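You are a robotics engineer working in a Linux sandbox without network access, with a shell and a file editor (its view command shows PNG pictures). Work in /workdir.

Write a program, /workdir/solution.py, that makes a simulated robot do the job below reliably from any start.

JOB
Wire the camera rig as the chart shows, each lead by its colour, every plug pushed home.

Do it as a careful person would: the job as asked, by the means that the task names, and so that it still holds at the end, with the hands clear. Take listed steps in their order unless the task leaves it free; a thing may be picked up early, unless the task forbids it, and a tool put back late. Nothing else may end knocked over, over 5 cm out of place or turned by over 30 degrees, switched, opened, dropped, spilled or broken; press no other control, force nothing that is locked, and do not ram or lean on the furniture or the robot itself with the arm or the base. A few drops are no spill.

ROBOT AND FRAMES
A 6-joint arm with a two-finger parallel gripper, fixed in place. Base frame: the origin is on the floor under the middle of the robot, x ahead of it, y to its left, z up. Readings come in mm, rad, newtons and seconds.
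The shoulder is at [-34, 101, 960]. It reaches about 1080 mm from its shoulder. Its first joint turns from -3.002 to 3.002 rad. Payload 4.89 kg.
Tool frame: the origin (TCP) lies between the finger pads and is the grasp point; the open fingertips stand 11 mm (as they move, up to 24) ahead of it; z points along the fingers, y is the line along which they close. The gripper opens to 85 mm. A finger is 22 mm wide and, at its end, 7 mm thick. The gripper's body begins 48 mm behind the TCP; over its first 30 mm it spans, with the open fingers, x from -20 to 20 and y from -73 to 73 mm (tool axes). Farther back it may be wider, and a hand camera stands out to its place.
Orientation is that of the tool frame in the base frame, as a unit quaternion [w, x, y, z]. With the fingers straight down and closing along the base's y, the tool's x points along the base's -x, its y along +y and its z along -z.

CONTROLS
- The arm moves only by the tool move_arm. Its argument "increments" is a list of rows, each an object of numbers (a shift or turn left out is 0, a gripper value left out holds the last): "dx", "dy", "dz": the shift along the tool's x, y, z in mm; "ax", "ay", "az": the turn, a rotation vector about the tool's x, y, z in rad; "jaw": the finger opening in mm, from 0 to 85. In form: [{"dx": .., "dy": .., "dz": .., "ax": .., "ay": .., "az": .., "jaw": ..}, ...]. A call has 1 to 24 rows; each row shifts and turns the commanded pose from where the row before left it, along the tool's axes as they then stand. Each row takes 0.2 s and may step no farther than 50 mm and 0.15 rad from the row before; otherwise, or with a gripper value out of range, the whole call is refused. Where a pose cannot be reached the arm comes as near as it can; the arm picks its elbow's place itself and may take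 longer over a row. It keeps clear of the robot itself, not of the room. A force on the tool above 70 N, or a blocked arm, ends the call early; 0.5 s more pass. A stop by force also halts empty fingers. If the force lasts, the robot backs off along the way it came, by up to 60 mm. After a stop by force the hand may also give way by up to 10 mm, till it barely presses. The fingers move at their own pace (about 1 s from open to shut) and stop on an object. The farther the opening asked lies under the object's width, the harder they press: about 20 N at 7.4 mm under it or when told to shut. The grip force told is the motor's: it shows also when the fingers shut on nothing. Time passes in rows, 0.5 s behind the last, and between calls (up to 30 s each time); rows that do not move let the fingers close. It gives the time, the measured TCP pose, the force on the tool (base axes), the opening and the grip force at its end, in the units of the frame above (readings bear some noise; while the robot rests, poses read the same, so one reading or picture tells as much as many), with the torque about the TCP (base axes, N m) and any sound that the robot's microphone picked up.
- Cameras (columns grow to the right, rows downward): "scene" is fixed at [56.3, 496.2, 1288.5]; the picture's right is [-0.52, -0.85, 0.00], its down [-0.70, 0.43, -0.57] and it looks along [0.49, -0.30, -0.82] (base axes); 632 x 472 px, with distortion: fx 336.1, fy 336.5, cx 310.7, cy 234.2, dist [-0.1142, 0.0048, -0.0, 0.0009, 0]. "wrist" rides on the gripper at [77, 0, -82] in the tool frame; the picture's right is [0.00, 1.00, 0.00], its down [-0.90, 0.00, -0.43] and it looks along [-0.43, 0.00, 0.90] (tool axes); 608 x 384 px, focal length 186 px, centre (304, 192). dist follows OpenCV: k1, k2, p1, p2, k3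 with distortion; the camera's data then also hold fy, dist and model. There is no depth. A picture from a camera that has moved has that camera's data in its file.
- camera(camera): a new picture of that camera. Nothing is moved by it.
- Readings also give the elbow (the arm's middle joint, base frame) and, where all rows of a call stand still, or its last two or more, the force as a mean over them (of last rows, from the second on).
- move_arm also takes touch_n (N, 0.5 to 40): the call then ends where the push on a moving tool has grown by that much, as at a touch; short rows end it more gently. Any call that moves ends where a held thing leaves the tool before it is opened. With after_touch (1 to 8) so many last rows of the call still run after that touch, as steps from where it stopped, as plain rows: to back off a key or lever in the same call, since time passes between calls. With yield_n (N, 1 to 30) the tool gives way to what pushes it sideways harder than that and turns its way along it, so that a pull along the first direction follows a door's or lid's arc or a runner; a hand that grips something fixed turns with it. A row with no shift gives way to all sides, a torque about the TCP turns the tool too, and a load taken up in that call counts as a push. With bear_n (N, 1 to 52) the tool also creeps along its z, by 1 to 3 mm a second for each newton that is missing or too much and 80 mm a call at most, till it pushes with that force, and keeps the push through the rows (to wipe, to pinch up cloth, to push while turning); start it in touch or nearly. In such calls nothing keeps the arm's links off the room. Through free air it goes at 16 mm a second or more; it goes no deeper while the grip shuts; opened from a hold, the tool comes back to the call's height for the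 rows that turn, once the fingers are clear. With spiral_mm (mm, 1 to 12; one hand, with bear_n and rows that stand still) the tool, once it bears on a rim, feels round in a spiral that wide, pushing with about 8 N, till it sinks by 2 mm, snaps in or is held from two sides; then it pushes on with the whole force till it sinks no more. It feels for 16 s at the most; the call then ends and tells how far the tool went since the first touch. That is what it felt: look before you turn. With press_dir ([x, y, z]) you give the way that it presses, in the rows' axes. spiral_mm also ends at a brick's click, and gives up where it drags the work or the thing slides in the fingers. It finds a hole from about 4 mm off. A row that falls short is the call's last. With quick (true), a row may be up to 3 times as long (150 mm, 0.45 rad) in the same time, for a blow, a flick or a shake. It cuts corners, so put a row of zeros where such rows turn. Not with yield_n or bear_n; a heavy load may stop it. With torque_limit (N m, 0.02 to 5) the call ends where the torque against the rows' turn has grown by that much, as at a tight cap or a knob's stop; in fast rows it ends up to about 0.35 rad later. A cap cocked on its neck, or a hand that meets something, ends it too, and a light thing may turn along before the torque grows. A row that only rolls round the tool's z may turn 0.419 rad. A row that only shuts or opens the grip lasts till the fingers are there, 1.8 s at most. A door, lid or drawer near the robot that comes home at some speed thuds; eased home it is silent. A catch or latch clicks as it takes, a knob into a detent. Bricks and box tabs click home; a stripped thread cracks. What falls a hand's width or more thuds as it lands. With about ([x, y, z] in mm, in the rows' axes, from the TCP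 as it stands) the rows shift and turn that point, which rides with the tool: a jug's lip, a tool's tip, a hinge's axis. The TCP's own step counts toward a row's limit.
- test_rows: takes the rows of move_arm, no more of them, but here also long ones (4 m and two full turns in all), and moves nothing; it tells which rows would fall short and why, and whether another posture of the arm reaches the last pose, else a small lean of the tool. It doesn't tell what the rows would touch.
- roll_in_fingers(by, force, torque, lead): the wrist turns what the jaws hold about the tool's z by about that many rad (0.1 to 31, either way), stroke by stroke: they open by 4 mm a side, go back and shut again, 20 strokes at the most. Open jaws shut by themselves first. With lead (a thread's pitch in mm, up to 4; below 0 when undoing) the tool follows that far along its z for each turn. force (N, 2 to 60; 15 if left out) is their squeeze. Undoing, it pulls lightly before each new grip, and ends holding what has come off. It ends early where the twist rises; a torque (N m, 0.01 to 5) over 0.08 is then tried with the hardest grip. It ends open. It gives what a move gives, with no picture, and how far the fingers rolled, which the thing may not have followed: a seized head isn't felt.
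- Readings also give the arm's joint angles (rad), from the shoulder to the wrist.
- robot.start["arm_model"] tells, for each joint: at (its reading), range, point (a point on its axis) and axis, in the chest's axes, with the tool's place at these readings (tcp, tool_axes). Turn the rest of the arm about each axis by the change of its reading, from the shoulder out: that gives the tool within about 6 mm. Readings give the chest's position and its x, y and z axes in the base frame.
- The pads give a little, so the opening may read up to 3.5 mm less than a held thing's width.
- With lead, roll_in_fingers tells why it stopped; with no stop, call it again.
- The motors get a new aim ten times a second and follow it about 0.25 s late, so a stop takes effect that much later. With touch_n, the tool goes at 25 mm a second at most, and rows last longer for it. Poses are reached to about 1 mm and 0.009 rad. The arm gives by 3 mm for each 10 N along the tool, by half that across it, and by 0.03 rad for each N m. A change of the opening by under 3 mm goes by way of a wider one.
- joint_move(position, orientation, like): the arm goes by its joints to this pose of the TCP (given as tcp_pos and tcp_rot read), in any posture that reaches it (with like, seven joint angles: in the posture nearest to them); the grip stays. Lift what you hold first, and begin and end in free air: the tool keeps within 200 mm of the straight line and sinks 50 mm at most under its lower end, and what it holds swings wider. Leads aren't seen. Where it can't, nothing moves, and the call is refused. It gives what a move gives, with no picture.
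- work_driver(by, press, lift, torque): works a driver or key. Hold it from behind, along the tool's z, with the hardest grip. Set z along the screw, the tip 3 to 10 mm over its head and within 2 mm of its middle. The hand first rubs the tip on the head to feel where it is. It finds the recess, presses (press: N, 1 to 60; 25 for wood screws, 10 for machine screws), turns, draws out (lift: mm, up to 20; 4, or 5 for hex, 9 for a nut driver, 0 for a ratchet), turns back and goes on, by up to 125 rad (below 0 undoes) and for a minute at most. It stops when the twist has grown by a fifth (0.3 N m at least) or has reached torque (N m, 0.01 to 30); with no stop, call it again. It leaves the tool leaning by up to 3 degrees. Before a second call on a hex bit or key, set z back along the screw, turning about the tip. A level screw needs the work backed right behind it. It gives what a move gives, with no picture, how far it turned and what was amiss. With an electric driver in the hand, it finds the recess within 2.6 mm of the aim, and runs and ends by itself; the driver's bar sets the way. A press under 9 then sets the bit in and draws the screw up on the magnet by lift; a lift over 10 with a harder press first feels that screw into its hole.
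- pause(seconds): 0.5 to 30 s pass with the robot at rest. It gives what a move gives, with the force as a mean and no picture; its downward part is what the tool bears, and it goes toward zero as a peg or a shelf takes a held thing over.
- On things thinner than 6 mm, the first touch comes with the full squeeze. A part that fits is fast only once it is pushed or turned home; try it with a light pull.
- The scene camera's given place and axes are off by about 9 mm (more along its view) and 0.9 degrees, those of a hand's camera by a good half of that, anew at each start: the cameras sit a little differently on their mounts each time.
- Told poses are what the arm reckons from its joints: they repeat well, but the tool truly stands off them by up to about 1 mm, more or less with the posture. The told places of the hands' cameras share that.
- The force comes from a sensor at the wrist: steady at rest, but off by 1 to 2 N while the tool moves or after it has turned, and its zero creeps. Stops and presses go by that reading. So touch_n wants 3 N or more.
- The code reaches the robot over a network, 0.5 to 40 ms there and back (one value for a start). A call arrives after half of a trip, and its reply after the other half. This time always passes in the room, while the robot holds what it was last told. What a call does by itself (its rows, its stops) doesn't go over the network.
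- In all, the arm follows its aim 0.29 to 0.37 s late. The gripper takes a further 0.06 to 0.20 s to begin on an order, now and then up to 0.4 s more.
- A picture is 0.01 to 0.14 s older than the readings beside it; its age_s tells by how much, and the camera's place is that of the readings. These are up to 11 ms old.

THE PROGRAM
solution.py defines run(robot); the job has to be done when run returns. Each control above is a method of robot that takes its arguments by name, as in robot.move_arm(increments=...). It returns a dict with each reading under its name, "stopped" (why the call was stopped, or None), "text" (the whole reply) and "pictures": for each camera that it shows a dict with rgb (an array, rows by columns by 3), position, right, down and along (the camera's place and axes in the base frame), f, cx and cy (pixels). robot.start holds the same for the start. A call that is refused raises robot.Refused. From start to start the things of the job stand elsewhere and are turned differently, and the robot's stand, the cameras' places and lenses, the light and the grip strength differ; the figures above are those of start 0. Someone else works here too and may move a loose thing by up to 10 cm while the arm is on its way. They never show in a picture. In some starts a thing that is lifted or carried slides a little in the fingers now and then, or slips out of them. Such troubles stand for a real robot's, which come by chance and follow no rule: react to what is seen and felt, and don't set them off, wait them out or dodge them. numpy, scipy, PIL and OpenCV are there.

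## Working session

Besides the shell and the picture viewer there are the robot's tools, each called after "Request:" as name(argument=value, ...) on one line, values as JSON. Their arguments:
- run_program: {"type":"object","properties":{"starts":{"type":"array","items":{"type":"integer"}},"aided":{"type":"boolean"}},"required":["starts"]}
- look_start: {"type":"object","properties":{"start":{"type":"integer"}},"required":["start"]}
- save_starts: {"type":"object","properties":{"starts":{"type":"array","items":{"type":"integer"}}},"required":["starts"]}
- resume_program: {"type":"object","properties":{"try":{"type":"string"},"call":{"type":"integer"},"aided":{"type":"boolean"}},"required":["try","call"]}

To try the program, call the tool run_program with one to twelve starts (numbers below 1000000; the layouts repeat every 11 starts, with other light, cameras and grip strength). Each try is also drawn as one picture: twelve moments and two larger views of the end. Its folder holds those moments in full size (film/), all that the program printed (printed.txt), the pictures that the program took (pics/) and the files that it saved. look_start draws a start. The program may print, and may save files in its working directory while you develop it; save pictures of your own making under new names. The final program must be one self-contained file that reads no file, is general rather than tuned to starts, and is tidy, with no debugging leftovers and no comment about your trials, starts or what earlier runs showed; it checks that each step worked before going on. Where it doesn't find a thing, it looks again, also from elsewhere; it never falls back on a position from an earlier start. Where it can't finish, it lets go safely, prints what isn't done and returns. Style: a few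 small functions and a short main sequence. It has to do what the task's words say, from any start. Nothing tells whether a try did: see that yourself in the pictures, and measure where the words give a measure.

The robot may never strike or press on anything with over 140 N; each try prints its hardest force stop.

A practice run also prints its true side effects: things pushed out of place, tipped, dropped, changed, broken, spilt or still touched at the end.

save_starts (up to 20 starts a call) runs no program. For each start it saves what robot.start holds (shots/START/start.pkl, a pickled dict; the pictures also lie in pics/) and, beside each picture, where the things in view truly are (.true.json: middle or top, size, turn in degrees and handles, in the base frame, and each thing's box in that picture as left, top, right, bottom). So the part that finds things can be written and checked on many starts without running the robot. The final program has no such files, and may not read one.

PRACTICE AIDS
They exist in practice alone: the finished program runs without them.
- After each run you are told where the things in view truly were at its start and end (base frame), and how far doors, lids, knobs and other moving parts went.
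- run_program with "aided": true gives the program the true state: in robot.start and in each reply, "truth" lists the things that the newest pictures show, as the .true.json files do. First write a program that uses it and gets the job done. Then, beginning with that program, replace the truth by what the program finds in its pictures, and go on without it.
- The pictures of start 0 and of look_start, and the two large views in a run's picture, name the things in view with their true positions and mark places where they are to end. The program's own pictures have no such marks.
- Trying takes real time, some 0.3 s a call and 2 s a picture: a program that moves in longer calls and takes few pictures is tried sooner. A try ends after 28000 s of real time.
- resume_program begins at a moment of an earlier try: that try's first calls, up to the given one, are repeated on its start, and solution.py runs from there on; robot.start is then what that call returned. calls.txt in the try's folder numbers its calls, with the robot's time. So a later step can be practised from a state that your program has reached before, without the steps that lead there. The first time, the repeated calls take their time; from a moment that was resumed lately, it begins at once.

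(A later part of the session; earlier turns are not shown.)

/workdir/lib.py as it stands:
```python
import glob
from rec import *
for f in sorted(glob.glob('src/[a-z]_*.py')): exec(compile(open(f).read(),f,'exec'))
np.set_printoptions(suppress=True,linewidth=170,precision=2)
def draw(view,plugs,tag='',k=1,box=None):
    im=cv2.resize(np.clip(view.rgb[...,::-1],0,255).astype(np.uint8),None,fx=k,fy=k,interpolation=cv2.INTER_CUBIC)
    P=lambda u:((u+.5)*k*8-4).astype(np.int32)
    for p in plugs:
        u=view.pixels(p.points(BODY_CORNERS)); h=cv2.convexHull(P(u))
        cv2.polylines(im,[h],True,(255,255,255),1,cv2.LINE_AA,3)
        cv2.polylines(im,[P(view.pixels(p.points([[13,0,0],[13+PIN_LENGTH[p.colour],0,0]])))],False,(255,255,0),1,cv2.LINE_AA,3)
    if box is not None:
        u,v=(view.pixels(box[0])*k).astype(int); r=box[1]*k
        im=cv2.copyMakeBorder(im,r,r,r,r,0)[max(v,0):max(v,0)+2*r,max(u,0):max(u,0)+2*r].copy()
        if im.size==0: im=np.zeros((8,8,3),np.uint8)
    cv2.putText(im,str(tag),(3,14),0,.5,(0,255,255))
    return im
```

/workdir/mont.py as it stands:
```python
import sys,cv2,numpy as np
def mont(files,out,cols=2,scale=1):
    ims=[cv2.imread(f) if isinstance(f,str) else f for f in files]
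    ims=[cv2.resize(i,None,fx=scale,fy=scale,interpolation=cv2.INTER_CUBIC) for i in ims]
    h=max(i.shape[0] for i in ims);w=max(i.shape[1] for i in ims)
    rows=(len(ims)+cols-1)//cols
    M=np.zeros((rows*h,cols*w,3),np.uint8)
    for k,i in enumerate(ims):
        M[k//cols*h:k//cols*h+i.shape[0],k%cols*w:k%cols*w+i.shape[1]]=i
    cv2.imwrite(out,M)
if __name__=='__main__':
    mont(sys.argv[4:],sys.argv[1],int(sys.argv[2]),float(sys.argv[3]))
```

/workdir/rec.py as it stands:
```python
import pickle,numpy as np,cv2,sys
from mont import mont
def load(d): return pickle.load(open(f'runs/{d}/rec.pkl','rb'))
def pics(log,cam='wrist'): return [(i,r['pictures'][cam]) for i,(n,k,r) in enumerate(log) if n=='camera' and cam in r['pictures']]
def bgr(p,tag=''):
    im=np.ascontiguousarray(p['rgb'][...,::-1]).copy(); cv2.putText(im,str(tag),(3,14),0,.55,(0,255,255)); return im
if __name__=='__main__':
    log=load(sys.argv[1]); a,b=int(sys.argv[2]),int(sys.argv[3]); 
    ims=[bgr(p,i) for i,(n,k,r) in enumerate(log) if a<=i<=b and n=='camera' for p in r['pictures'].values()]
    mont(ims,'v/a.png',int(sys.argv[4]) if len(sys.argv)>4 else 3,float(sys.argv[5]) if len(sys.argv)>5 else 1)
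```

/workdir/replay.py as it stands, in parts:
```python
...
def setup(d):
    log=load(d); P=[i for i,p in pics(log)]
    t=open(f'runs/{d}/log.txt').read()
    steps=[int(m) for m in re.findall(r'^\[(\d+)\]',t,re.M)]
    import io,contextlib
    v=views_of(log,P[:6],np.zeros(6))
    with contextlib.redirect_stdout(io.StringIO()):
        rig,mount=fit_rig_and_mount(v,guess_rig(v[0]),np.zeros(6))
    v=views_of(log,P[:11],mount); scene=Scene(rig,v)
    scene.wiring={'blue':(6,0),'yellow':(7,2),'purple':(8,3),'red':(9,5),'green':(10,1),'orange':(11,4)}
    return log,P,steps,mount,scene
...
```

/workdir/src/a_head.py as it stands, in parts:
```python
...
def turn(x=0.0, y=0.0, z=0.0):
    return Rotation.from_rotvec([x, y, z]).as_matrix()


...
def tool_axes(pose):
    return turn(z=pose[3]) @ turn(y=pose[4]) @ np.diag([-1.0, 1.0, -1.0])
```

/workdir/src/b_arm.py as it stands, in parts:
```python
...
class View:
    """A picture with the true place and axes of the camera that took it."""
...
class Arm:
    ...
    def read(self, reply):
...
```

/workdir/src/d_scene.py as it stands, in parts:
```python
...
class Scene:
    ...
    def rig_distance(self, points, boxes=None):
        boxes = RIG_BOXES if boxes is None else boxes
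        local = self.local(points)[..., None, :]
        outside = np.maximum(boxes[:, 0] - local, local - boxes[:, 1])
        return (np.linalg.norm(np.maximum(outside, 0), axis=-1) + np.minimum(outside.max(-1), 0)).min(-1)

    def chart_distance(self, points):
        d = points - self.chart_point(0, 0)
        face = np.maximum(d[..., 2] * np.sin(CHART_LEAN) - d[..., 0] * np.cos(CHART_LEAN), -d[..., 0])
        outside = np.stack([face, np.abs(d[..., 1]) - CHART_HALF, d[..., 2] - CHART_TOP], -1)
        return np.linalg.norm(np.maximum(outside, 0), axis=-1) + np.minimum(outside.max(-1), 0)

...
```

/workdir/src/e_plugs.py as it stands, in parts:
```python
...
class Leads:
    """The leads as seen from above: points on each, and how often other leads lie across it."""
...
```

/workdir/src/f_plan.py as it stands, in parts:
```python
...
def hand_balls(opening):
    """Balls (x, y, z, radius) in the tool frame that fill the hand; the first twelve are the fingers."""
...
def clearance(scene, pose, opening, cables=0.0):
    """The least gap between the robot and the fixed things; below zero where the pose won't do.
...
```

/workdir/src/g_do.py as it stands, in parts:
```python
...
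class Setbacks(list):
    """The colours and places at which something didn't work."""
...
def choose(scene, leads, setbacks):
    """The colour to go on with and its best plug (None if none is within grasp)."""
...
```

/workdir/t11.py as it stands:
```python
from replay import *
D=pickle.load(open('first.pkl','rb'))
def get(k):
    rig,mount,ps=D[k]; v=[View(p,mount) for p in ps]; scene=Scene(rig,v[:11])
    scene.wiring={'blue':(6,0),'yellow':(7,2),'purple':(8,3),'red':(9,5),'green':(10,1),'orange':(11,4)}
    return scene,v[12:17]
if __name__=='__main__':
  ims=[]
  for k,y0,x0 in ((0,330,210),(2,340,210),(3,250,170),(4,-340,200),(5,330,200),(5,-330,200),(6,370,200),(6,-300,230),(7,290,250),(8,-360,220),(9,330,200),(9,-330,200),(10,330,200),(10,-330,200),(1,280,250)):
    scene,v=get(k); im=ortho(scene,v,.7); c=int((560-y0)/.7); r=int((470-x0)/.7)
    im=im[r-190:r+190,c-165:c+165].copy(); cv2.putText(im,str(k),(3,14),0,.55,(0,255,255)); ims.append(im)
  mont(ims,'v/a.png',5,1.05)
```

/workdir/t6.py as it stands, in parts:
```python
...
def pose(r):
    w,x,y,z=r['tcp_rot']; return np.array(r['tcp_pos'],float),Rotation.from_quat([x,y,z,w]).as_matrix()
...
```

```bash
cd /workdir; cat runs/010_start7/pics/066_scene.json; cat runs/010_start7/pics/065_wrist.json; echo; python3 - <<'E'
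from lib import *
import json
ims=[]
for n in (62,64,66,68):
    s=json.load(open('runs/010_start7/pics/%03d_scene.json'%n)); im=cv2.imread('runs/010_start7/pics/%03d_scene.png'%n)
    import glob
    w=json.load(open('runs/010_start7/pics/%03d_wrist.json'%(n-1)))
    C=np.column_stack([w['right'],w['down'],w['along']]); T=np.array([[0,1,0],[-.9,0,-.43],[-.43,0,.9]]).T
    A=C@np.linalg.inv(T); p=np.array(w['position'])-A@[77,0,-82]
    R=np.array([s['right'],s['down'],s['along']]); K=np.array([[s['f'],0,s['cx']],[0,s.get('fy',s['f']),s['cy']],[0,0,1]])
    def px(P): 
        d=(np.atleast_2d(P)-s['position'])@R.T
        return cv2.projectPoints(d,np.zeros(3),np.zeros(3),K,np.array(s.get('dist',[0]*5),float))[0][:,0],d[:,2]
    k=5; im=cv2.resize((255*(im/255.)**.55).astype(np.uint8),None,fx=k,fy=k,interpolation=cv2.INTER_CUBIC)
    B=hand_balls(14); u,z=px(B[:,:3]@A.T+p)
    for a,b,r in zip(u,z,B[:,3]): cv2.circle(im,(a*k).astype(int),int(r*s['f']/b*k),(0,255,0),1)
    c=(px(p+A@[0,0,-100])[0][0]*k).astype(int); im=cv2.copyMakeBorder(im,400,400,400,400,0)[c[1]+20:c[1]+780,c[0]+20:c[0]+780]; ims.append(im)
mont(ims,'v/a.png',2,1)
E
```

```text
{"position": [406.9, -643.1, 1450.7], "right": [0.7055, -0.7087, 0.0], "down": [-0.4576, -0.4555, -0.7636], "along": [0.5412, 0.5388, -0.6456], "f": 342.4, "cx": 310.7, "cy": 234.2, "fy": 342.8, "dist": [-0.1142, 0.0048, -0.0, 0.0009, 0], "model": "radial", "age_s": 0.089}cat: runs/010_start7/pics/065_wrist.json: No such file or directory
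Traceback (most recent call last):
  File "<stdin>", line 7, in <module>
FileNotFoundError: [Errno 2] No such file or directory: 'runs/010_start7/pics/061_wrist.json'
```

View /workdir/v/a.png

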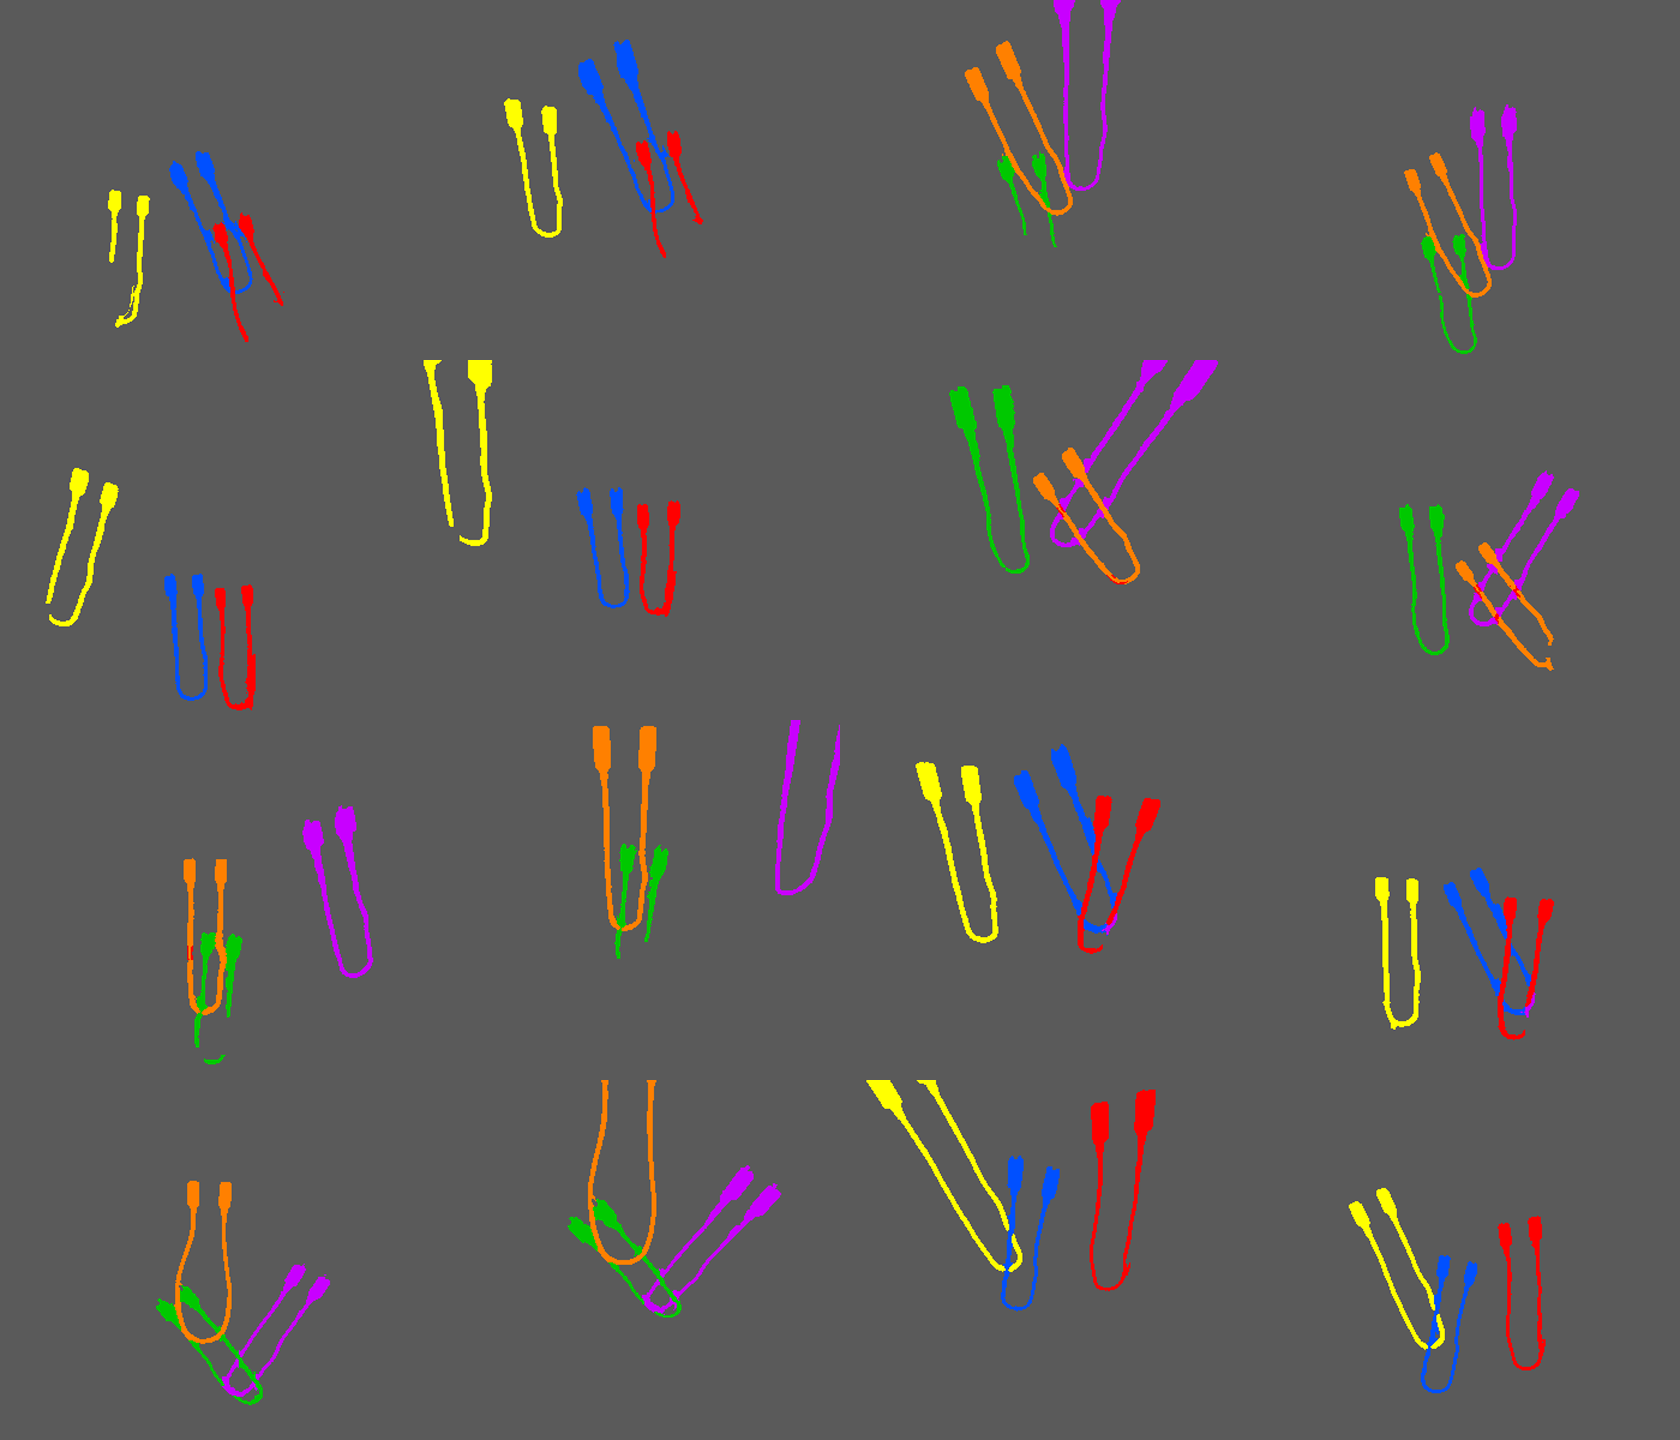

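```bash
cd /workdir; python3 - <<'E'
from lib import *
import json
log=load('009_start7'); rows=[r for i in (47,48,49) for r in log[i][1]['increments']]
w,x,y,z=log[45][2]['tcp_rot']; A=Rotation.from_quat([x,y,z,w]).as_matrix(); p=np.array(log[45][2]['tcp_pos']); PO=[]
for r in rows:
    p=p+A@[r['dx'],r['dy'],r['dz']]; A=A@turn(r['ax'],r['ay'],r['az']); PO.append((p,A))
ims=[]
for j in (2,3,4,5):
    n=58+2*j; p,A=PO[6*j+5]
    s=json.load(open('runs/010_start7/pics/%03d_scene.json'%n)); im=cv2.imread('runs/010_start7/pics/%03d_scene.png'%n)
    R=np.array([s['right'],s['down'],s['along']]); K=np.array([[s['f'],0,s['cx']],[0,s.get('fy',s['f']),s['cy']],[0,0,1]])
    def px(P): 
        d=(np.atleast_2d(P)-s['position'])@R.T
        return cv2.projectPoints(d,np.zeros(3),np.zeros(3),K,np.array(s.get('dist',[0]*5),float))[0][:,0],d[:,2]
    k=5; im=cv2.resize((255*(im/255.)**.55).astype(np.uint8),None,fx=k,fy=k,interpolation=cv2.INTER_CUBIC)
    B=hand_balls(14); u,z=px(B[:,:3]@A.T+p)
    for a,b,r in zip(u,z,B[:,3]): cv2.circle(im,(a*k).astype(int),int(r*s['f']/b*k),(0,255,0),1)
    c=(px(p+A@[0,0,-100])[0][0]*k).astype(int); im=cv2.copyMakeBorder(im,400,400,400,400,0)[c[1]+100:c[1]+700,c[0]+50:c[0]+750]; ims.append(im)
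    print((s['position']-p)@A)
mont(ims,'v/a.png',2,1)
E
```

```text
[ 205.14 -535.21 -499.41]
[ -68.21 -569.02 -442.03]
[  17.41 -568.91 -323.38]
[  63.42 -612.81 -205.8 ]
```

View /workdir/v/a.png

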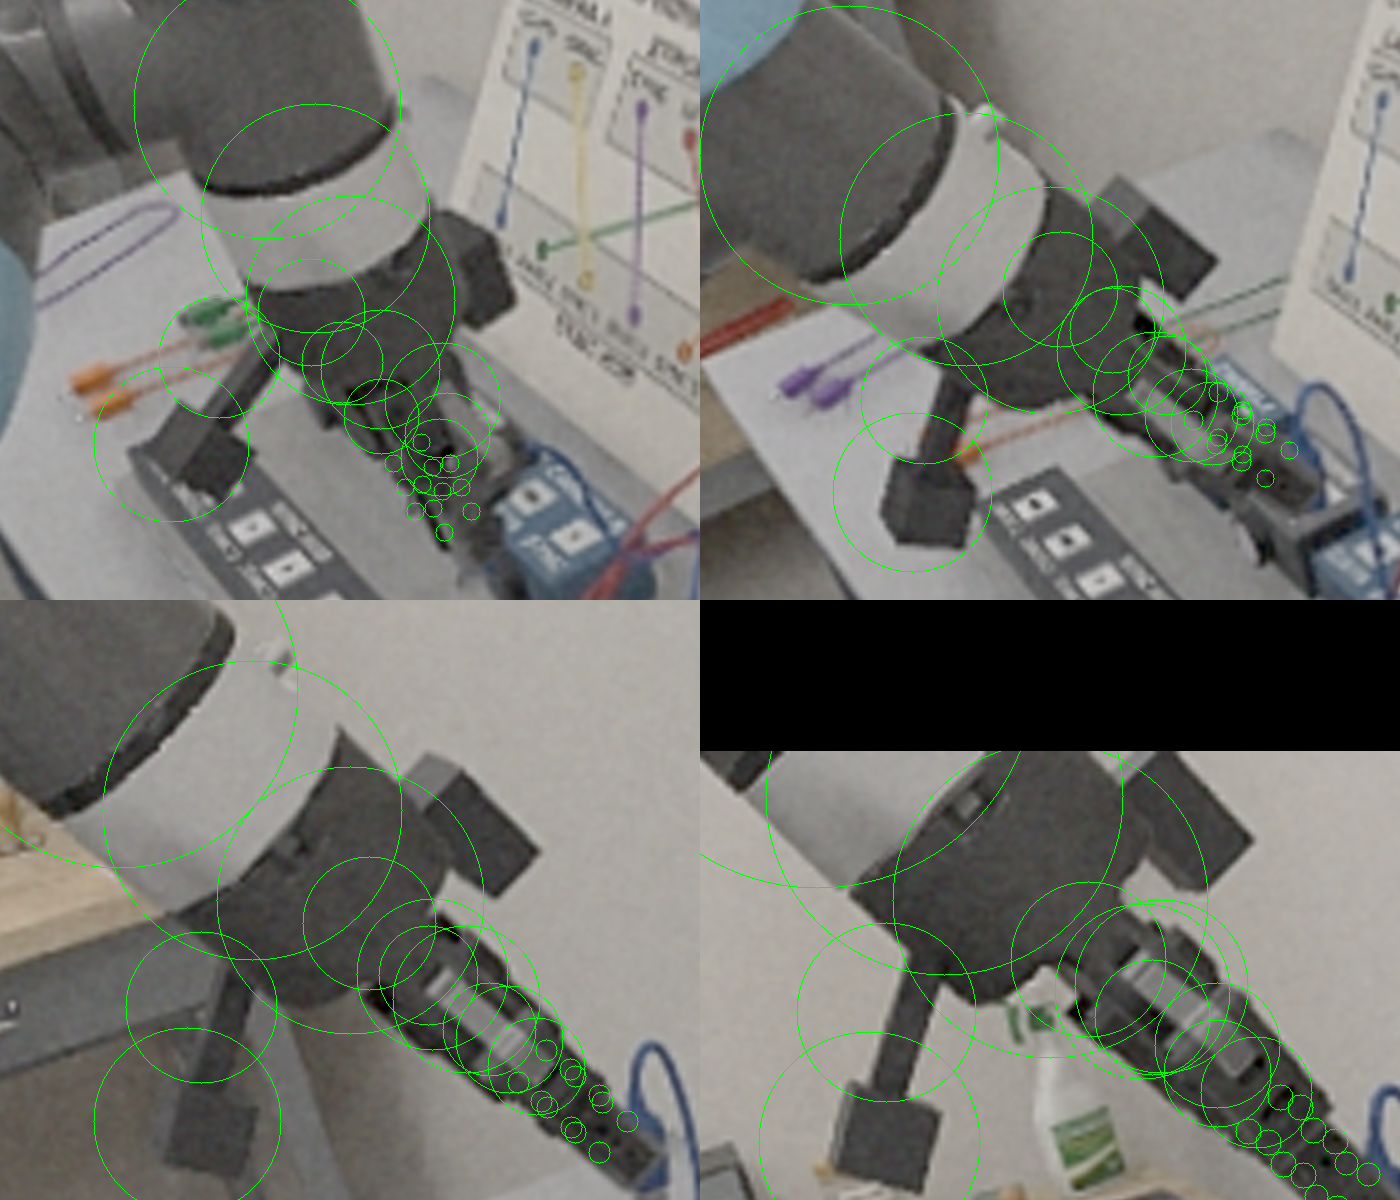

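```bash
cd /workdir; cat > t13.py <<'E'
from replay import *
def pose_of(r):
    class R: start=r
    return Arm(R).pose
def report(scene,pose,op):
    A=tool_axes(pose); B=np.vstack([hand_balls(op),[-42,0,-92,22]]); P=B[:,:3]@A.T+pose[:3]
    print(pose,'rig',(scene.rig_distance(P)-B[:,3]).round(0)[12:],'\n chart',(scene.chart_distance(P)-B[:,3]).round(0)[12:], 'clear',clearance(scene,pose,op))
for d in ('009_start4','009_start8','009_start1'):
    log,P,steps,mount,scene=setup(d); print(d,scene.origin,scene.front,scene.middle)
    t=open(f'runs/{d}/log.txt').read()
    for i in re.findall(r'\[(\d+)\] STOP[^\n]*\n *no grip',t)+re.findall(r'\[(\d+)\] STOP[^\n]*passed its limit',t):
        r=log[int(i)][2]; print(i,r['force'],r['ft_torque'],r['stopped'][:300]); report(scene,pose_of(r),23)
E
python3 t13.py
```

```text
009_start4 [599.9  204.73 784.12] 507.90305666225504 201.72915156798163
76 [0.7, -0.5, -0.9] [-0.07, 0.08, -0.09] stopped in row 4: the force on the tool changed by as much as was asked; the commanded pose now lies on the row's line, as far along as the tool got
[580.8  -63.4  772.2    1.54   0.95] rig [ 60.  54.  37.  62.  56.  42.  39.  15.  28.  53. 113.  89.  -9.] 
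 chart [217. 201. 196. 268. 279. 280. 232. 226. 235. 245. 273. 270. 232.] clear 14.767286543645234
97 [0.0, 0.9, 0.0] [-0.08, 0.02, -0.01] stopped in row 4: the force on the tool changed by as much as was asked; the commanded pose now lies on the row's line, as far along as the tool got
[580.5  -63.4  771.8    1.55   0.94] rig [ 60.  53.  37.  62.  55.  43.  39.  15.  28.  53. 113.  89.  -9.] 
 chart [218. 201. 197. 268. 279. 280. 232. 226. 235. 245. 274. 271. 233.] clear 14.753785919289179
009_start8 [673.65  50.52 783.67] 558.6532142078709 70.51961141894009
241 [0.2, 0.4, -0.3] [-0.05, 0.02, 0.01] stopped in row 4: the force on the tool changed by as much as was asked; the commanded pose now lies on the row's line, as far along as the tool got
[ 681.4  -275.    776.9     1.35    0.8 ] rig [122. 115.  97. 114. 103.  94.  99.  74.  68.  75. 169. 141.  56.] 
 chart [202. 189. 176. 237. 241. 241. 206. 189. 189. 194. 262. 244. 179.] clear 39.382342431069105
262 [0.3, 0.2, 0.0] [-0.01, 0.04, -0.04] stopped in row 4: the force on the tool changed by as much as was asked; the commanded pose now lies on the row's line, as far along as the tool got
[ 681.8  -275.8   774.2     1.36    0.8 ] rig [121. 114.  97. 113. 103.  93.  98.  73.  66.  72. 167. 140.  55.] 
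 chart [201. 187. 175. 237. 240. 239. 204. 187. 187. 192. 260. 242. 178.] clear 36.58846033323016
009_start1 [571.24  92.84 784.09] 458.2420277199268 117.83991480111085
460 [-1.9, 0.5, 5.9] [-0.02, 0.08, 0.03] stopped in row 16: the force on the tool passed its limit at 70 N (the readings are from after the stop); the commanded pose is now the measured one
[ 931.2  -112.9   967.1    -0.1     0.01] rig [255. 274. 289. 247. 261. 275. 270. 283. 314. 354. 249. 285. 320.] 
 chart [ 29.  45.  57. -14.  -1.  19.  16.  37.  79. 130.  97.  99.  37.] clear -100.0
477 [-0.5, 0.1, 2.0] [-0.17, 0.19, 0.01] stopped in row 16: the force on the tool passed its limit at 70 N (the readings are from after the stop); the commanded pose is now the measured one
[ 930.8  -114.7   966.9    -0.12    0.  ] rig [255. 274. 289. 247. 262. 275. 270. 283. 314. 354. 248. 284. 320.] 
 chart [ 30.  47.  59. -14.  -2.  19.  17.  37.  79. 130.  97.  99.  37.] clear -100.0
```

```bash
cd /workdir; python3 lg.py 009_start8 009_start0 009_start6| cut -c1-150; python3 rec.py 009_start8 232 260 3 1
```

```text
== 009_start8
37 n0 re(672,-204,747,-169,2,-0) L0.95 in5y-0.4OK
72 n1 re(716,-167,743,-51,2,-22)f0.13
88 n1 re(773,-316,749,-77,11,8) L0c0.07/0.03
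103 n1 re(773,-317,749,-77,11,9) L0c0.07/0.03
118 n1 |start over red |[121] HEARD pop in5y-0.4OK
144 n1 re(790,-316,750,-101,17,7) L0c0.00/0.04 >659,-273,-136 T
169 n1 re(662,-273,747,-123,1,1) L0.95 in9y-2.0OK
201 n2 or(621,329,747,178,1,-1) L1.1 in4y-0.4OK
234 n3 or(678,-290,747,-102,1,2) L0.8 T |no grip [ 0.2 0.1 10.1 0. -0. ] 23.1
255 n3 or(678,-289,746,-102,1,4) L0.8 T |no grip [ 0.3 -0.8 7.4 0. -0. ] 23.5
276 n3 |start over orange |[279] HEARD pop in4y-0.4OK
302 n3 |start over orange |[305] HEARD pop in4y-0.4FAIL d9.9 s12.4 in4y-0.4FAIL d8.6 s11.0 in4y-0.4OK
340 n3 |start over orange |[343] HEARD pop in4y-0.4OK
366 n3 |start over orange |[369] HEARD pop in4y-0.4OK
392 n3 |Not done: orange, yellow, green, blue, purple
== 009_start0
37 n0 pu(509,571,747,-175,0,-0) L0.8 in3y-0.4OK
70 n1 pu(549,-75,751,-114,13,-8) L0c0.18/0.16
85 n1 pu(549,-75,751,-114,13,-9) L0c0.18/0.15
100 n1 |start over purple |[103] HEARD pop in3y-0.4OK
126 n1 pu(583,-48,753,-117,2,3) L0.95c0.13/0.23 L0c0.17/0.33
141 n1 pu(583,-48,753,-116,2,4) L0.95c0.12/0.23 L0c0.17/0.32
156 n1 |start over purple |[159] HEARD pop in3y-0.4OK
182 n1 gr(676,546,747,-172,0,-10) L0c0.00/0.03 >593,601,136 T
207 n1 gr(594,599,747,147,0,-4) L0.95 |blade 0.59/0.09 0.78/0.20 in1y1.6OK
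239 n2 gr(637,612,747,62,2,-8) L0 >617,589,-7 T
266 n2 gr(639,583,747,33,4,-7) L0 >629,601,-1
291 n2 gr(643,585,747,32,2,-13) L0 >617,589,-3 T
316 n2 gr(628,580,748,28,3,-13) L0 >617,589,-6 T
341 n2 gr(628,578,748,27,2,-16) L0 >617,589,-8 T
366 n2 gr(629,579,748,30,2,-16) L0 >617,589,-4 T
391 n2 gr(625,580,748,30,2,-18) L0 >617,589,-4
416 n2 gr(626,582,748,26,2,-19) L0 >617,589,-8 T
441 n2 gr(628,577,749,28,2,-20) L0 >617,589,-7 T
466 n2 gr(628,576,749,24,1,-20) L0 >605,589,6 T
493 n2 gr(611,585,747,27,2,-4) L0 >605,589,-7 T
520 n2 gr(612,581,749,28,2,-20) L0 >617,589,-7 T
545 n2 gr(624,581,749,24,2,-21) L0 >605,601,7 T
572 n2 gr(609,598,748,30,2,-20) L0 >605,601,-4 T
597 n2 gr(616,582,748,29,2,-20) L0 >617,589,-6 T
622 n2 gr(622,583,749,25,1,-20) L0 >605,601,7 T
649 n2 gr(610,598,749,29,2,-19) L0 >605,589,-6
674 n2 gr(612,581,749,24,1,-21) L0 >593,589,7 T
701 n2 gr(596,588,749,24,3,-21) L0 >593,589,7 T
728 n2 gr(596,587,749,24,2,-21) L0 >593,589,7 T
755 n2 gr(596,588,749,25,2,-21) L0 >593,601,7 T
782 n2 gr(598,599,749,30,3,-20) L0 >593,601,-5 T
807 n2 gr(613,583,749,28,2,-19) L0 >617,589,-7 T |Not done: red, orange, yellow, green, blue, purple
== 009_start6
37 n0 gr(474,391,747,-162,-0,1) L1.1 |blade 0.19/0.03 0.54/0.34 in1y1.6OK
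69 n1 gr(732,394,747,32,1,9) L0 >713,387,-37
95 n1 gr(747,340,746,-10,1,9) L0
111 n1 |start over green |[114] HEARD pop in1y1.6OK
137 n1 gr(696,406,747,36,2,-9) L0 >689,399,-33 |[154] HEARD thud
165 n1 gr(706,370,747,-1,2,0) L0 >689,387,-35 T
191 n1 gr(692,376,747,-6,2,-3) L0 >689,375,-40
217 n1 gr(693,366,747,-11,3,-4) L0 >689,375,-45
244 n1 gr(688,370,747,-8,3,-3) L0 >689,375,-42
270 n1 gr(693,366,748,-13,3,-5) L0 >689,375,-47 T
297 n1 gr(687,374,748,-8,3,-2) L0 >689,375,-43
323 n1 gr(692,364,747,-13,3,-4) L0 >677,411,-30 T
350 n1 gr(675,404,748,-1,1,-22) L0.8 |blade 0.17/0.12 0.34/0.02 in10y1.6OK
382 n2 re(471,-133,747,150,0,-1) L1.1 T in5y-0.8OK
414 n3 re(555,-239,746,-99,0,6) L0.8 in9y-2.0OK
446 n4 bl(610,-186,747,-156,0,1) L0 >605,-189,170 T
471 n4 bl(607,-190,747,-180,-0,-1) L1.1 |blade 0.29/0.02 0.45/0.31 in0y-1.6OK
506 n5 bl(539,514,750,98,14,2) L0c0.01/0.03 >461,543,81 T
531 n5 bl(460,528,750,106,8,18) L0.95 |blade 0.16/0.10 0.14/0.12 in6y1.6OK
563 n6 ye(572,-312,747,-156,-0,0) L1.1 in2y0.8OK
596 n7 ye(593,-142,747,-93,1,5) L0.8 sq? in7y0.8OK
629 n8 or(470,476,747,-159,0,1) L1.1 in4y-0.8OK
662 n9 or(608,-260,747,-80,0,3) L0 >557,-249,-132 T
687 n9 or(555,-252,746,-111,-0,6) L0.8 sq? in11y0.4OK
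720 n10 pu(573,490,747,-137,0,1) L0 >569,471,-85 T
745 n10 pu(570,469,746,-78,0,2) L1.1 sq? in3y1.6OK
778 n11 pu(592,388,750,86,17,-6) L0 >461,387,69 T
803 n11 pu(462,382,747,74,1,-5) L0.95 in8y-1.2OK |not standing yellow 2 [0.0, 0.0, 0.0, 0.0, 1.0]
837 n11 ye(763,-158,707,122,6,-14)f0.00
852 n11 ye(816,-207,714,-176,-14,14)f0.00
869 n11 ye(769,-157,708,-58,-9,-11)f0.00
884 n11 ye(822,-203,719,-22,-8,-19)f0.00 |Not done: yellow
```

View /workdir/v/a.png

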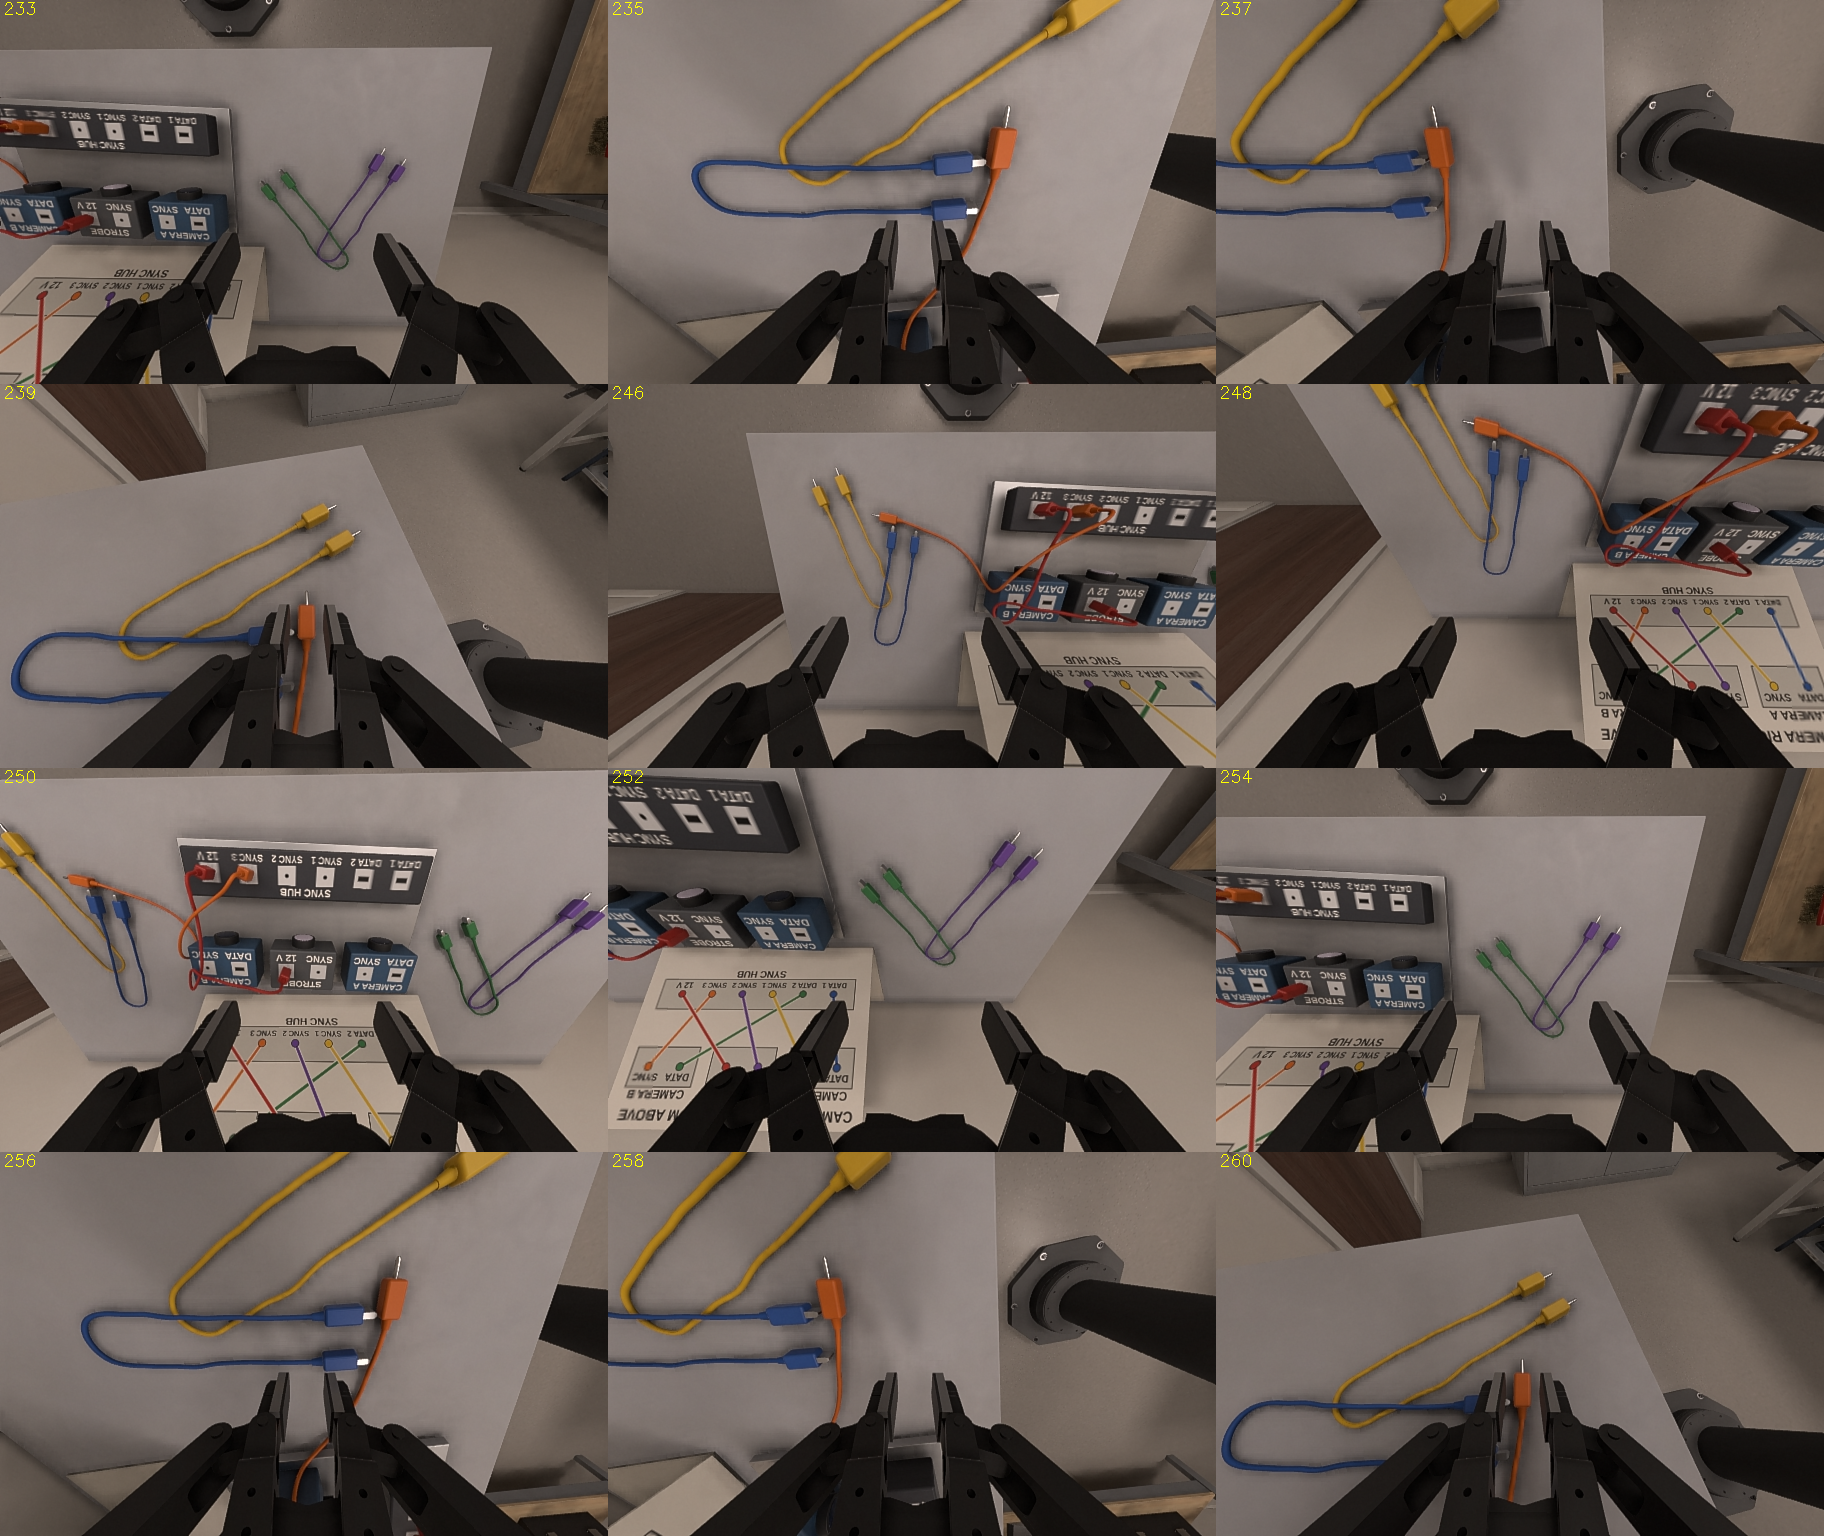

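```bash
cd /workdir; cat > t14.py <<'E'
from t11 import *
import json,glob,time
scene,V=get(5); mount=D[5][1]
F=sorted(glob.glob('runs/009_start5/pics/*_wrist.json'))[-5:]
V=[View(dict(json.load(open(f)),rgb=cv2.imread(f[:-4]+'png')[...,::-1]),mount) for f in F]
class H: pass
for k,c in ((0,'blue'),(1,'green'),(3,'purple'),(8,'purple'),(10,'green')): h=H(); h.colour=c; scene.plugged[k]=h
t=time.time(); L=Leads(scene,V); print(time.time()-t); print(choose(scene,L,Setbacks()),time.time()-t)
E
timeout 200 /usr/bin/time -v python3 t14.py 2>&1 | grep -v "^\s" ; ls -la --time-style=full-iso runs/009_start5/log.txt runs/009_start5/calls.txt runs/009_start4/log.txt runs/009_start6/log.txt;  ls -la --time-style=full-iso runs/009_start5/pics | tail -2
```

```text
timeout: failed to run command ‘/usr/bin/time’: No such file or directory
-rw-r--r-- 1 agent agent  6375 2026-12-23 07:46:55.507953073 +0000 runs/009_start4/log.txt
-rw-r--r-- 1 agent agent 12120 1970-01-01 00:00:00.000000000 +0000 runs/009_start5/calls.txt
-rw-r--r-- 1 agent agent  4867 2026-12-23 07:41:34.420898248 +0000 runs/009_start5/log.txt
-rw-r--r-- 1 agent agent  7477 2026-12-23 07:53:29.731935369 +0000 runs/009_start6/log.txt
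-rw-r--r-- 1 agent agent    196 1970-01-01 00:00:00.000000000 +0000 657_wrist.json
-rw-r--r-- 1 agent agent 337586 1970-01-01 00:00:00.000000000 +0000 657_wrist.png
```

```bash
cd /workdir; timeout 200 python3 t14.py; python3 - <<'E'
import re,numpy as np,collections
T=collections.defaultdict(list)
for k in range(11):
    t=open(f'runs/009_start{k}/log.txt').read()
    for m in re.finditer(r'in (\d+) yaw (\S+) snap depth (\S+) sank (\S+)',t): T[int(m[1])].append('%d:%s/%s'%(k,m[3],m[4]))
for s in sorted(T): print(s,' '.join(T[s]))
from rec import *
log=load('009_start2')
for i,(n,k,r) in enumerate(log):
    if 'spiral_mm' in k and 330<i<690: print(i,r['stopped'],r['force'],r['ft_torque'],r['width'],r['grasp_force'])
print(log[359][2]['text'])
E
```

```text
0.8965401649475098
   b43
('blue', blue [495.9 524.  746.8 118.4   0.    0. ] m0.142) 1.906724214553833
0 1:7.6/6.4 2:7.3/7.8 3:6.7/6.7 4:7.6/9.1 5:8.9/7.9 6:6.2/7.5 7:7.6/7.3 9:6.6/7.2 10:6.5/8.0
1 0:4.9/8.7 1:7.3/8.6 2:8.0/7.0 2:7.4/7.7 2:7.5/8.9 2:6.4/7.7 3:6.8/7.1 5:8.1/7.3 6:6.7/9.0 6:7.0/8.8 7:6.5/6.9 7:6.9/7.4 9:6.5/8.1 10:8.5/7.2 10:8.5/7.3 10:9.1/7.3 10:7.9/8.5 10:7.3/8.9
2 2:13.0/6.6 4:12.4/6.7 4:12.8/7.0 4:13.3/7.2 4:13.5/9.9 4:13.8/13.6 6:10.8/14.0 7:12.1/13.7 9:11.4/6.6 10:13.3/6.3
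3 0:11.2/15.1 0:11.6/15.5 0:10.8/15.6 2:12.9/6.6 4:13.3/7.1 5:13.5/14.9 6:12.4/13.2 9:12.7/12.0 10:13.1/14.4
4 2:12.4/13.8 3:12.1/13.2 4:10.4/14.3 6:11.6/7.2 7:13.4/12.9 8:12.1/6.3 8:12.0/6.9 8:11.3/14.6 8:12.2/14.1 8:12.5/14.1 9:11.1/14.3 10:13.5/7.1
5 1:9.4/7.5 1:10.3/7.6 2:8.2/7.0 3:7.9/7.3 4:9.4/6.5 6:7.6/7.1 8:8.0/6.8 8:8.0/8.8 9:9.1/7.1 10:9.7/6.3
6 1:7.2/7.2 2:7.4/7.4 3:8.5/7.9 4:8.4/8.6 6:7.2/8.9 7:6.7/8.2 9:8.5/7.5 10:7.8/7.0
7 2:13.2/6.9 6:12.6/6.9 7:13.1/13.6 9:11.8/13.3
8 2:13.2/9.2 4:12.6/6.7 5:12.8/14.5 6:12.3/7.5 9:11.3/7.6 10:13.5/13.3
9 1:7.8/6.8 2:8.7/6.7 3:8.8/6.6 4:7.9/6.2 6:8.0/6.7 8:6.4/9.8 9:7.7/6.9 10:8.4/6.8
10 1:6.6/8.8 3:8.6/6.0 5:6.5/9.0 6:7.3/7.8 9:8.8/7.4
11 2:10.7/7.3 4:11.7/12.6 6:10.0/5.3 7:13.7/6.5 9:11.7/7.7 10:4.4/15.0
359 stopped in row 3: it sank and bears again, or is held from two sides; the commanded pose is now the measured one [-0.1, -0.3, 1.0] [-0.09, -0.09, -0.01] 14.0 41.4
493 stopped in row 3: it sank and bears again, or is held from two sides; the commanded pose is now the measured one [0.3, -0.3, 1.9] [-0.08, -0.01, -0.02] 14.0 41.8
526 stopped in row 3: it sank and bears again, or is held from two sides; the commanded pose is now the measured one [-0.5, 0.0, 1.8] [-0.03, -0.1, 0.02] 14.0 41.8
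558 stopped in row 3: it sank and bears again, or is held from two sides; the commanded pose is now the measured one [0.8, 0.3, 2.5] [0.09, 0.01, -0.04] 14.0 41.9
617 stopped in row 3: it sank and bears again, or is held from two sides; the commanded pose is now the measured one [2.0, 0.2, 0.8] [0.08, 0.11, 0.04] 14.0 41.7
674 stopped in row 3: it sank and bears again, or is held from two sides; the commanded pose is now the measured one [-0.3, -3.8, -2.0] [0.06, -0.08, -0.01] 14.0 41.9
clock: 670.7
tcp_pos: [625.4, 217.9, 810.8]
tcp_rot: [0.287, 0.666, 0.62, -0.298]
force: [-0.1, -0.3, 1.0]
mean force: [0.71, 0.67, 9.43]
ft_torque: [-0.09, -0.09, -0.01]
width: 14.0
grasp_force: 41.4
joint angles: [0.415, 0.771, 0.0, 1.487, 1.78, 2.307, 2.244]
elbow: [328.1, 126.0, 1265.0]
joints allow a turn about the tool's z of: [0.698, -5.236]
the tool went since the first touch: [-0.2, 2.8, -7.8]
chest position: [0.0, -0.1, 959.8]
chest axes: [[1.0, 0.0, 0.0], [0.0, 1.0, 0.0], [0.0, 0.0, 1.0]]
heard: snap
stopped in row 3: it sank and bears again, or is held from two sides; the commanded pose is now the measured one
```

```bash
cd /workdir; cat > solution.py <<'E'
import numpy as np
from scipy.spatial.transform import Rotation
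def run(robot):
    r=robot.start
    w,x,y,z=r["tcp_rot"]; A=Rotation.from_quat([x,y,z,w]).as_matrix()
    print(r["tcp_pos"],r["force"])
    d=-A[2]
    for k in range(8):
        r=robot.move_arm(increments=[dict(zip(("dx","dy","dz"),map(float,d*1.5))),{"dx":0.},{"dx":0.},{"dx":0.}])
        print(r["tcp_pos"],r["force"],r["ft_torque"],r.get("heard"))
        if r["force"][2]>28: break
    robot.camera(camera="wrist")
E
```

```text
(no output)
```

Request:
resume_program(try="009_start2", call=359)

```text
start 2: the program ran to its end; ended at 683 s after 9 calls; force stops 0; side effects: rig blue lead b is still touched; picture: runs/011_start2/film.png
truly, at the start (base frame, mm): blue lead middle [834.0, -260.0, 743.0]; blue plug middle [715.0, -285.0, 747.0], turned 10.0 degrees; blue plug middle [713.0, -245.0, 747.0], turned -50.0 degrees; green lead middle [742.0, 309.0, 743.0]; green plug middle [623.0, 286.0, 747.0], turned 101.0 degrees; green plug middle [622.0, 326.0, 747.0], turned 174.0 degrees; yellow lead middle [695.0, -427.0, 743.0]; yellow plug middle [575.0, -395.0, 747.0], turned -44.0 degrees; yellow plug middle [592.0, -359.0, 747.0], turned -55.0 degrees; purple lead middle [698.0, 427.0, 743.0]; purple plug middle [580.0, 466.0, 747.0], turned -46.0 degrees; purple plug middle [599.0, 501.0, 747.0], turned 170.0 degrees; orange lead middle [777.0, 452.0, 745.0]; orange plug middle [692.0, 362.0, 747.0], turned 34.0 degrees; orange plug middle [667.0, 395.0, 747.0], turned 38.0 degrees; red lead middle [851.0, -183.0, 743.0]
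truly, at the end (base frame, mm): blue lead middle [697.0, 274.0, 774.0]; blue plug middle [736.0, 463.0, 751.0], turned 84.0 degrees; blue plug middle [625.0, 197.0, 798.0], turned -94.0 degrees; green lead middle [677.0, 259.0, 773.0]; green plug middle [843.0, 326.0, 747.0], turned -51.0 degrees; green plug middle [621.0, 146.0, 798.0], turned 86.0 degrees; yellow lead middle [718.0, 76.0, 830.0]; yellow plug middle [752.0, 155.0, 816.0], turned -29.0 degrees; yellow plug middle [617.0, 96.0, 796.0], turned -4.0 degrees; purple lead middle [698.0, 427.0, 743.0]; purple plug middle [580.0, 466.0, 747.0], turned -46.0 degrees; purple plug middle [599.0, 501.0, 747.0], turned -161.0 degrees; orange lead middle [777.0, 451.0, 744.0]; orange plug middle [692.0, 362.0, 747.0], turned 34.0 degrees; red lead middle [705.0, -28.0, 843.0]; red plug middle [605.0, -54.0, 798.0], turned -25.0 degrees
[625.4, 218.1, 811.1] [-0.1, -0.3, 1.0]
[625.4, 218.3, 811.3] [-1.2, -0.8, 5.0] [-0.24, -0.06, -0.02] None
[625.4, 218.4, 811.2] [-2.1, -1.0, 7.5] [-0.35, -0.04, -0.01] None
[625.5, 218.5, 811.1] [-3.1, -1.4, 13.2] [-0.49, -0.01, 0.01] None
[625.5, 218.6, 811.1] [-4.7, -0.5, 16.6] [-0.43, 0.03, -0.05] None
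[625.7, 218.5, 810.2] [-5.1, -0.4, 20.6] [-0.57, 0.1, -0.12] None
[625.7, 218.6, 810.1] [-6.5, -0.8, 25.1] [-0.63, 0.07, -0.06] None
[625.7, 218.7, 810.0] [-6.2, -1.1, 28.0] [-0.71, 0.21, -0.18] None
[625.8, 218.7, 809.9] [-7.4, -1.7, 30.9] [-0.72, 0.19, -0.14] None
```

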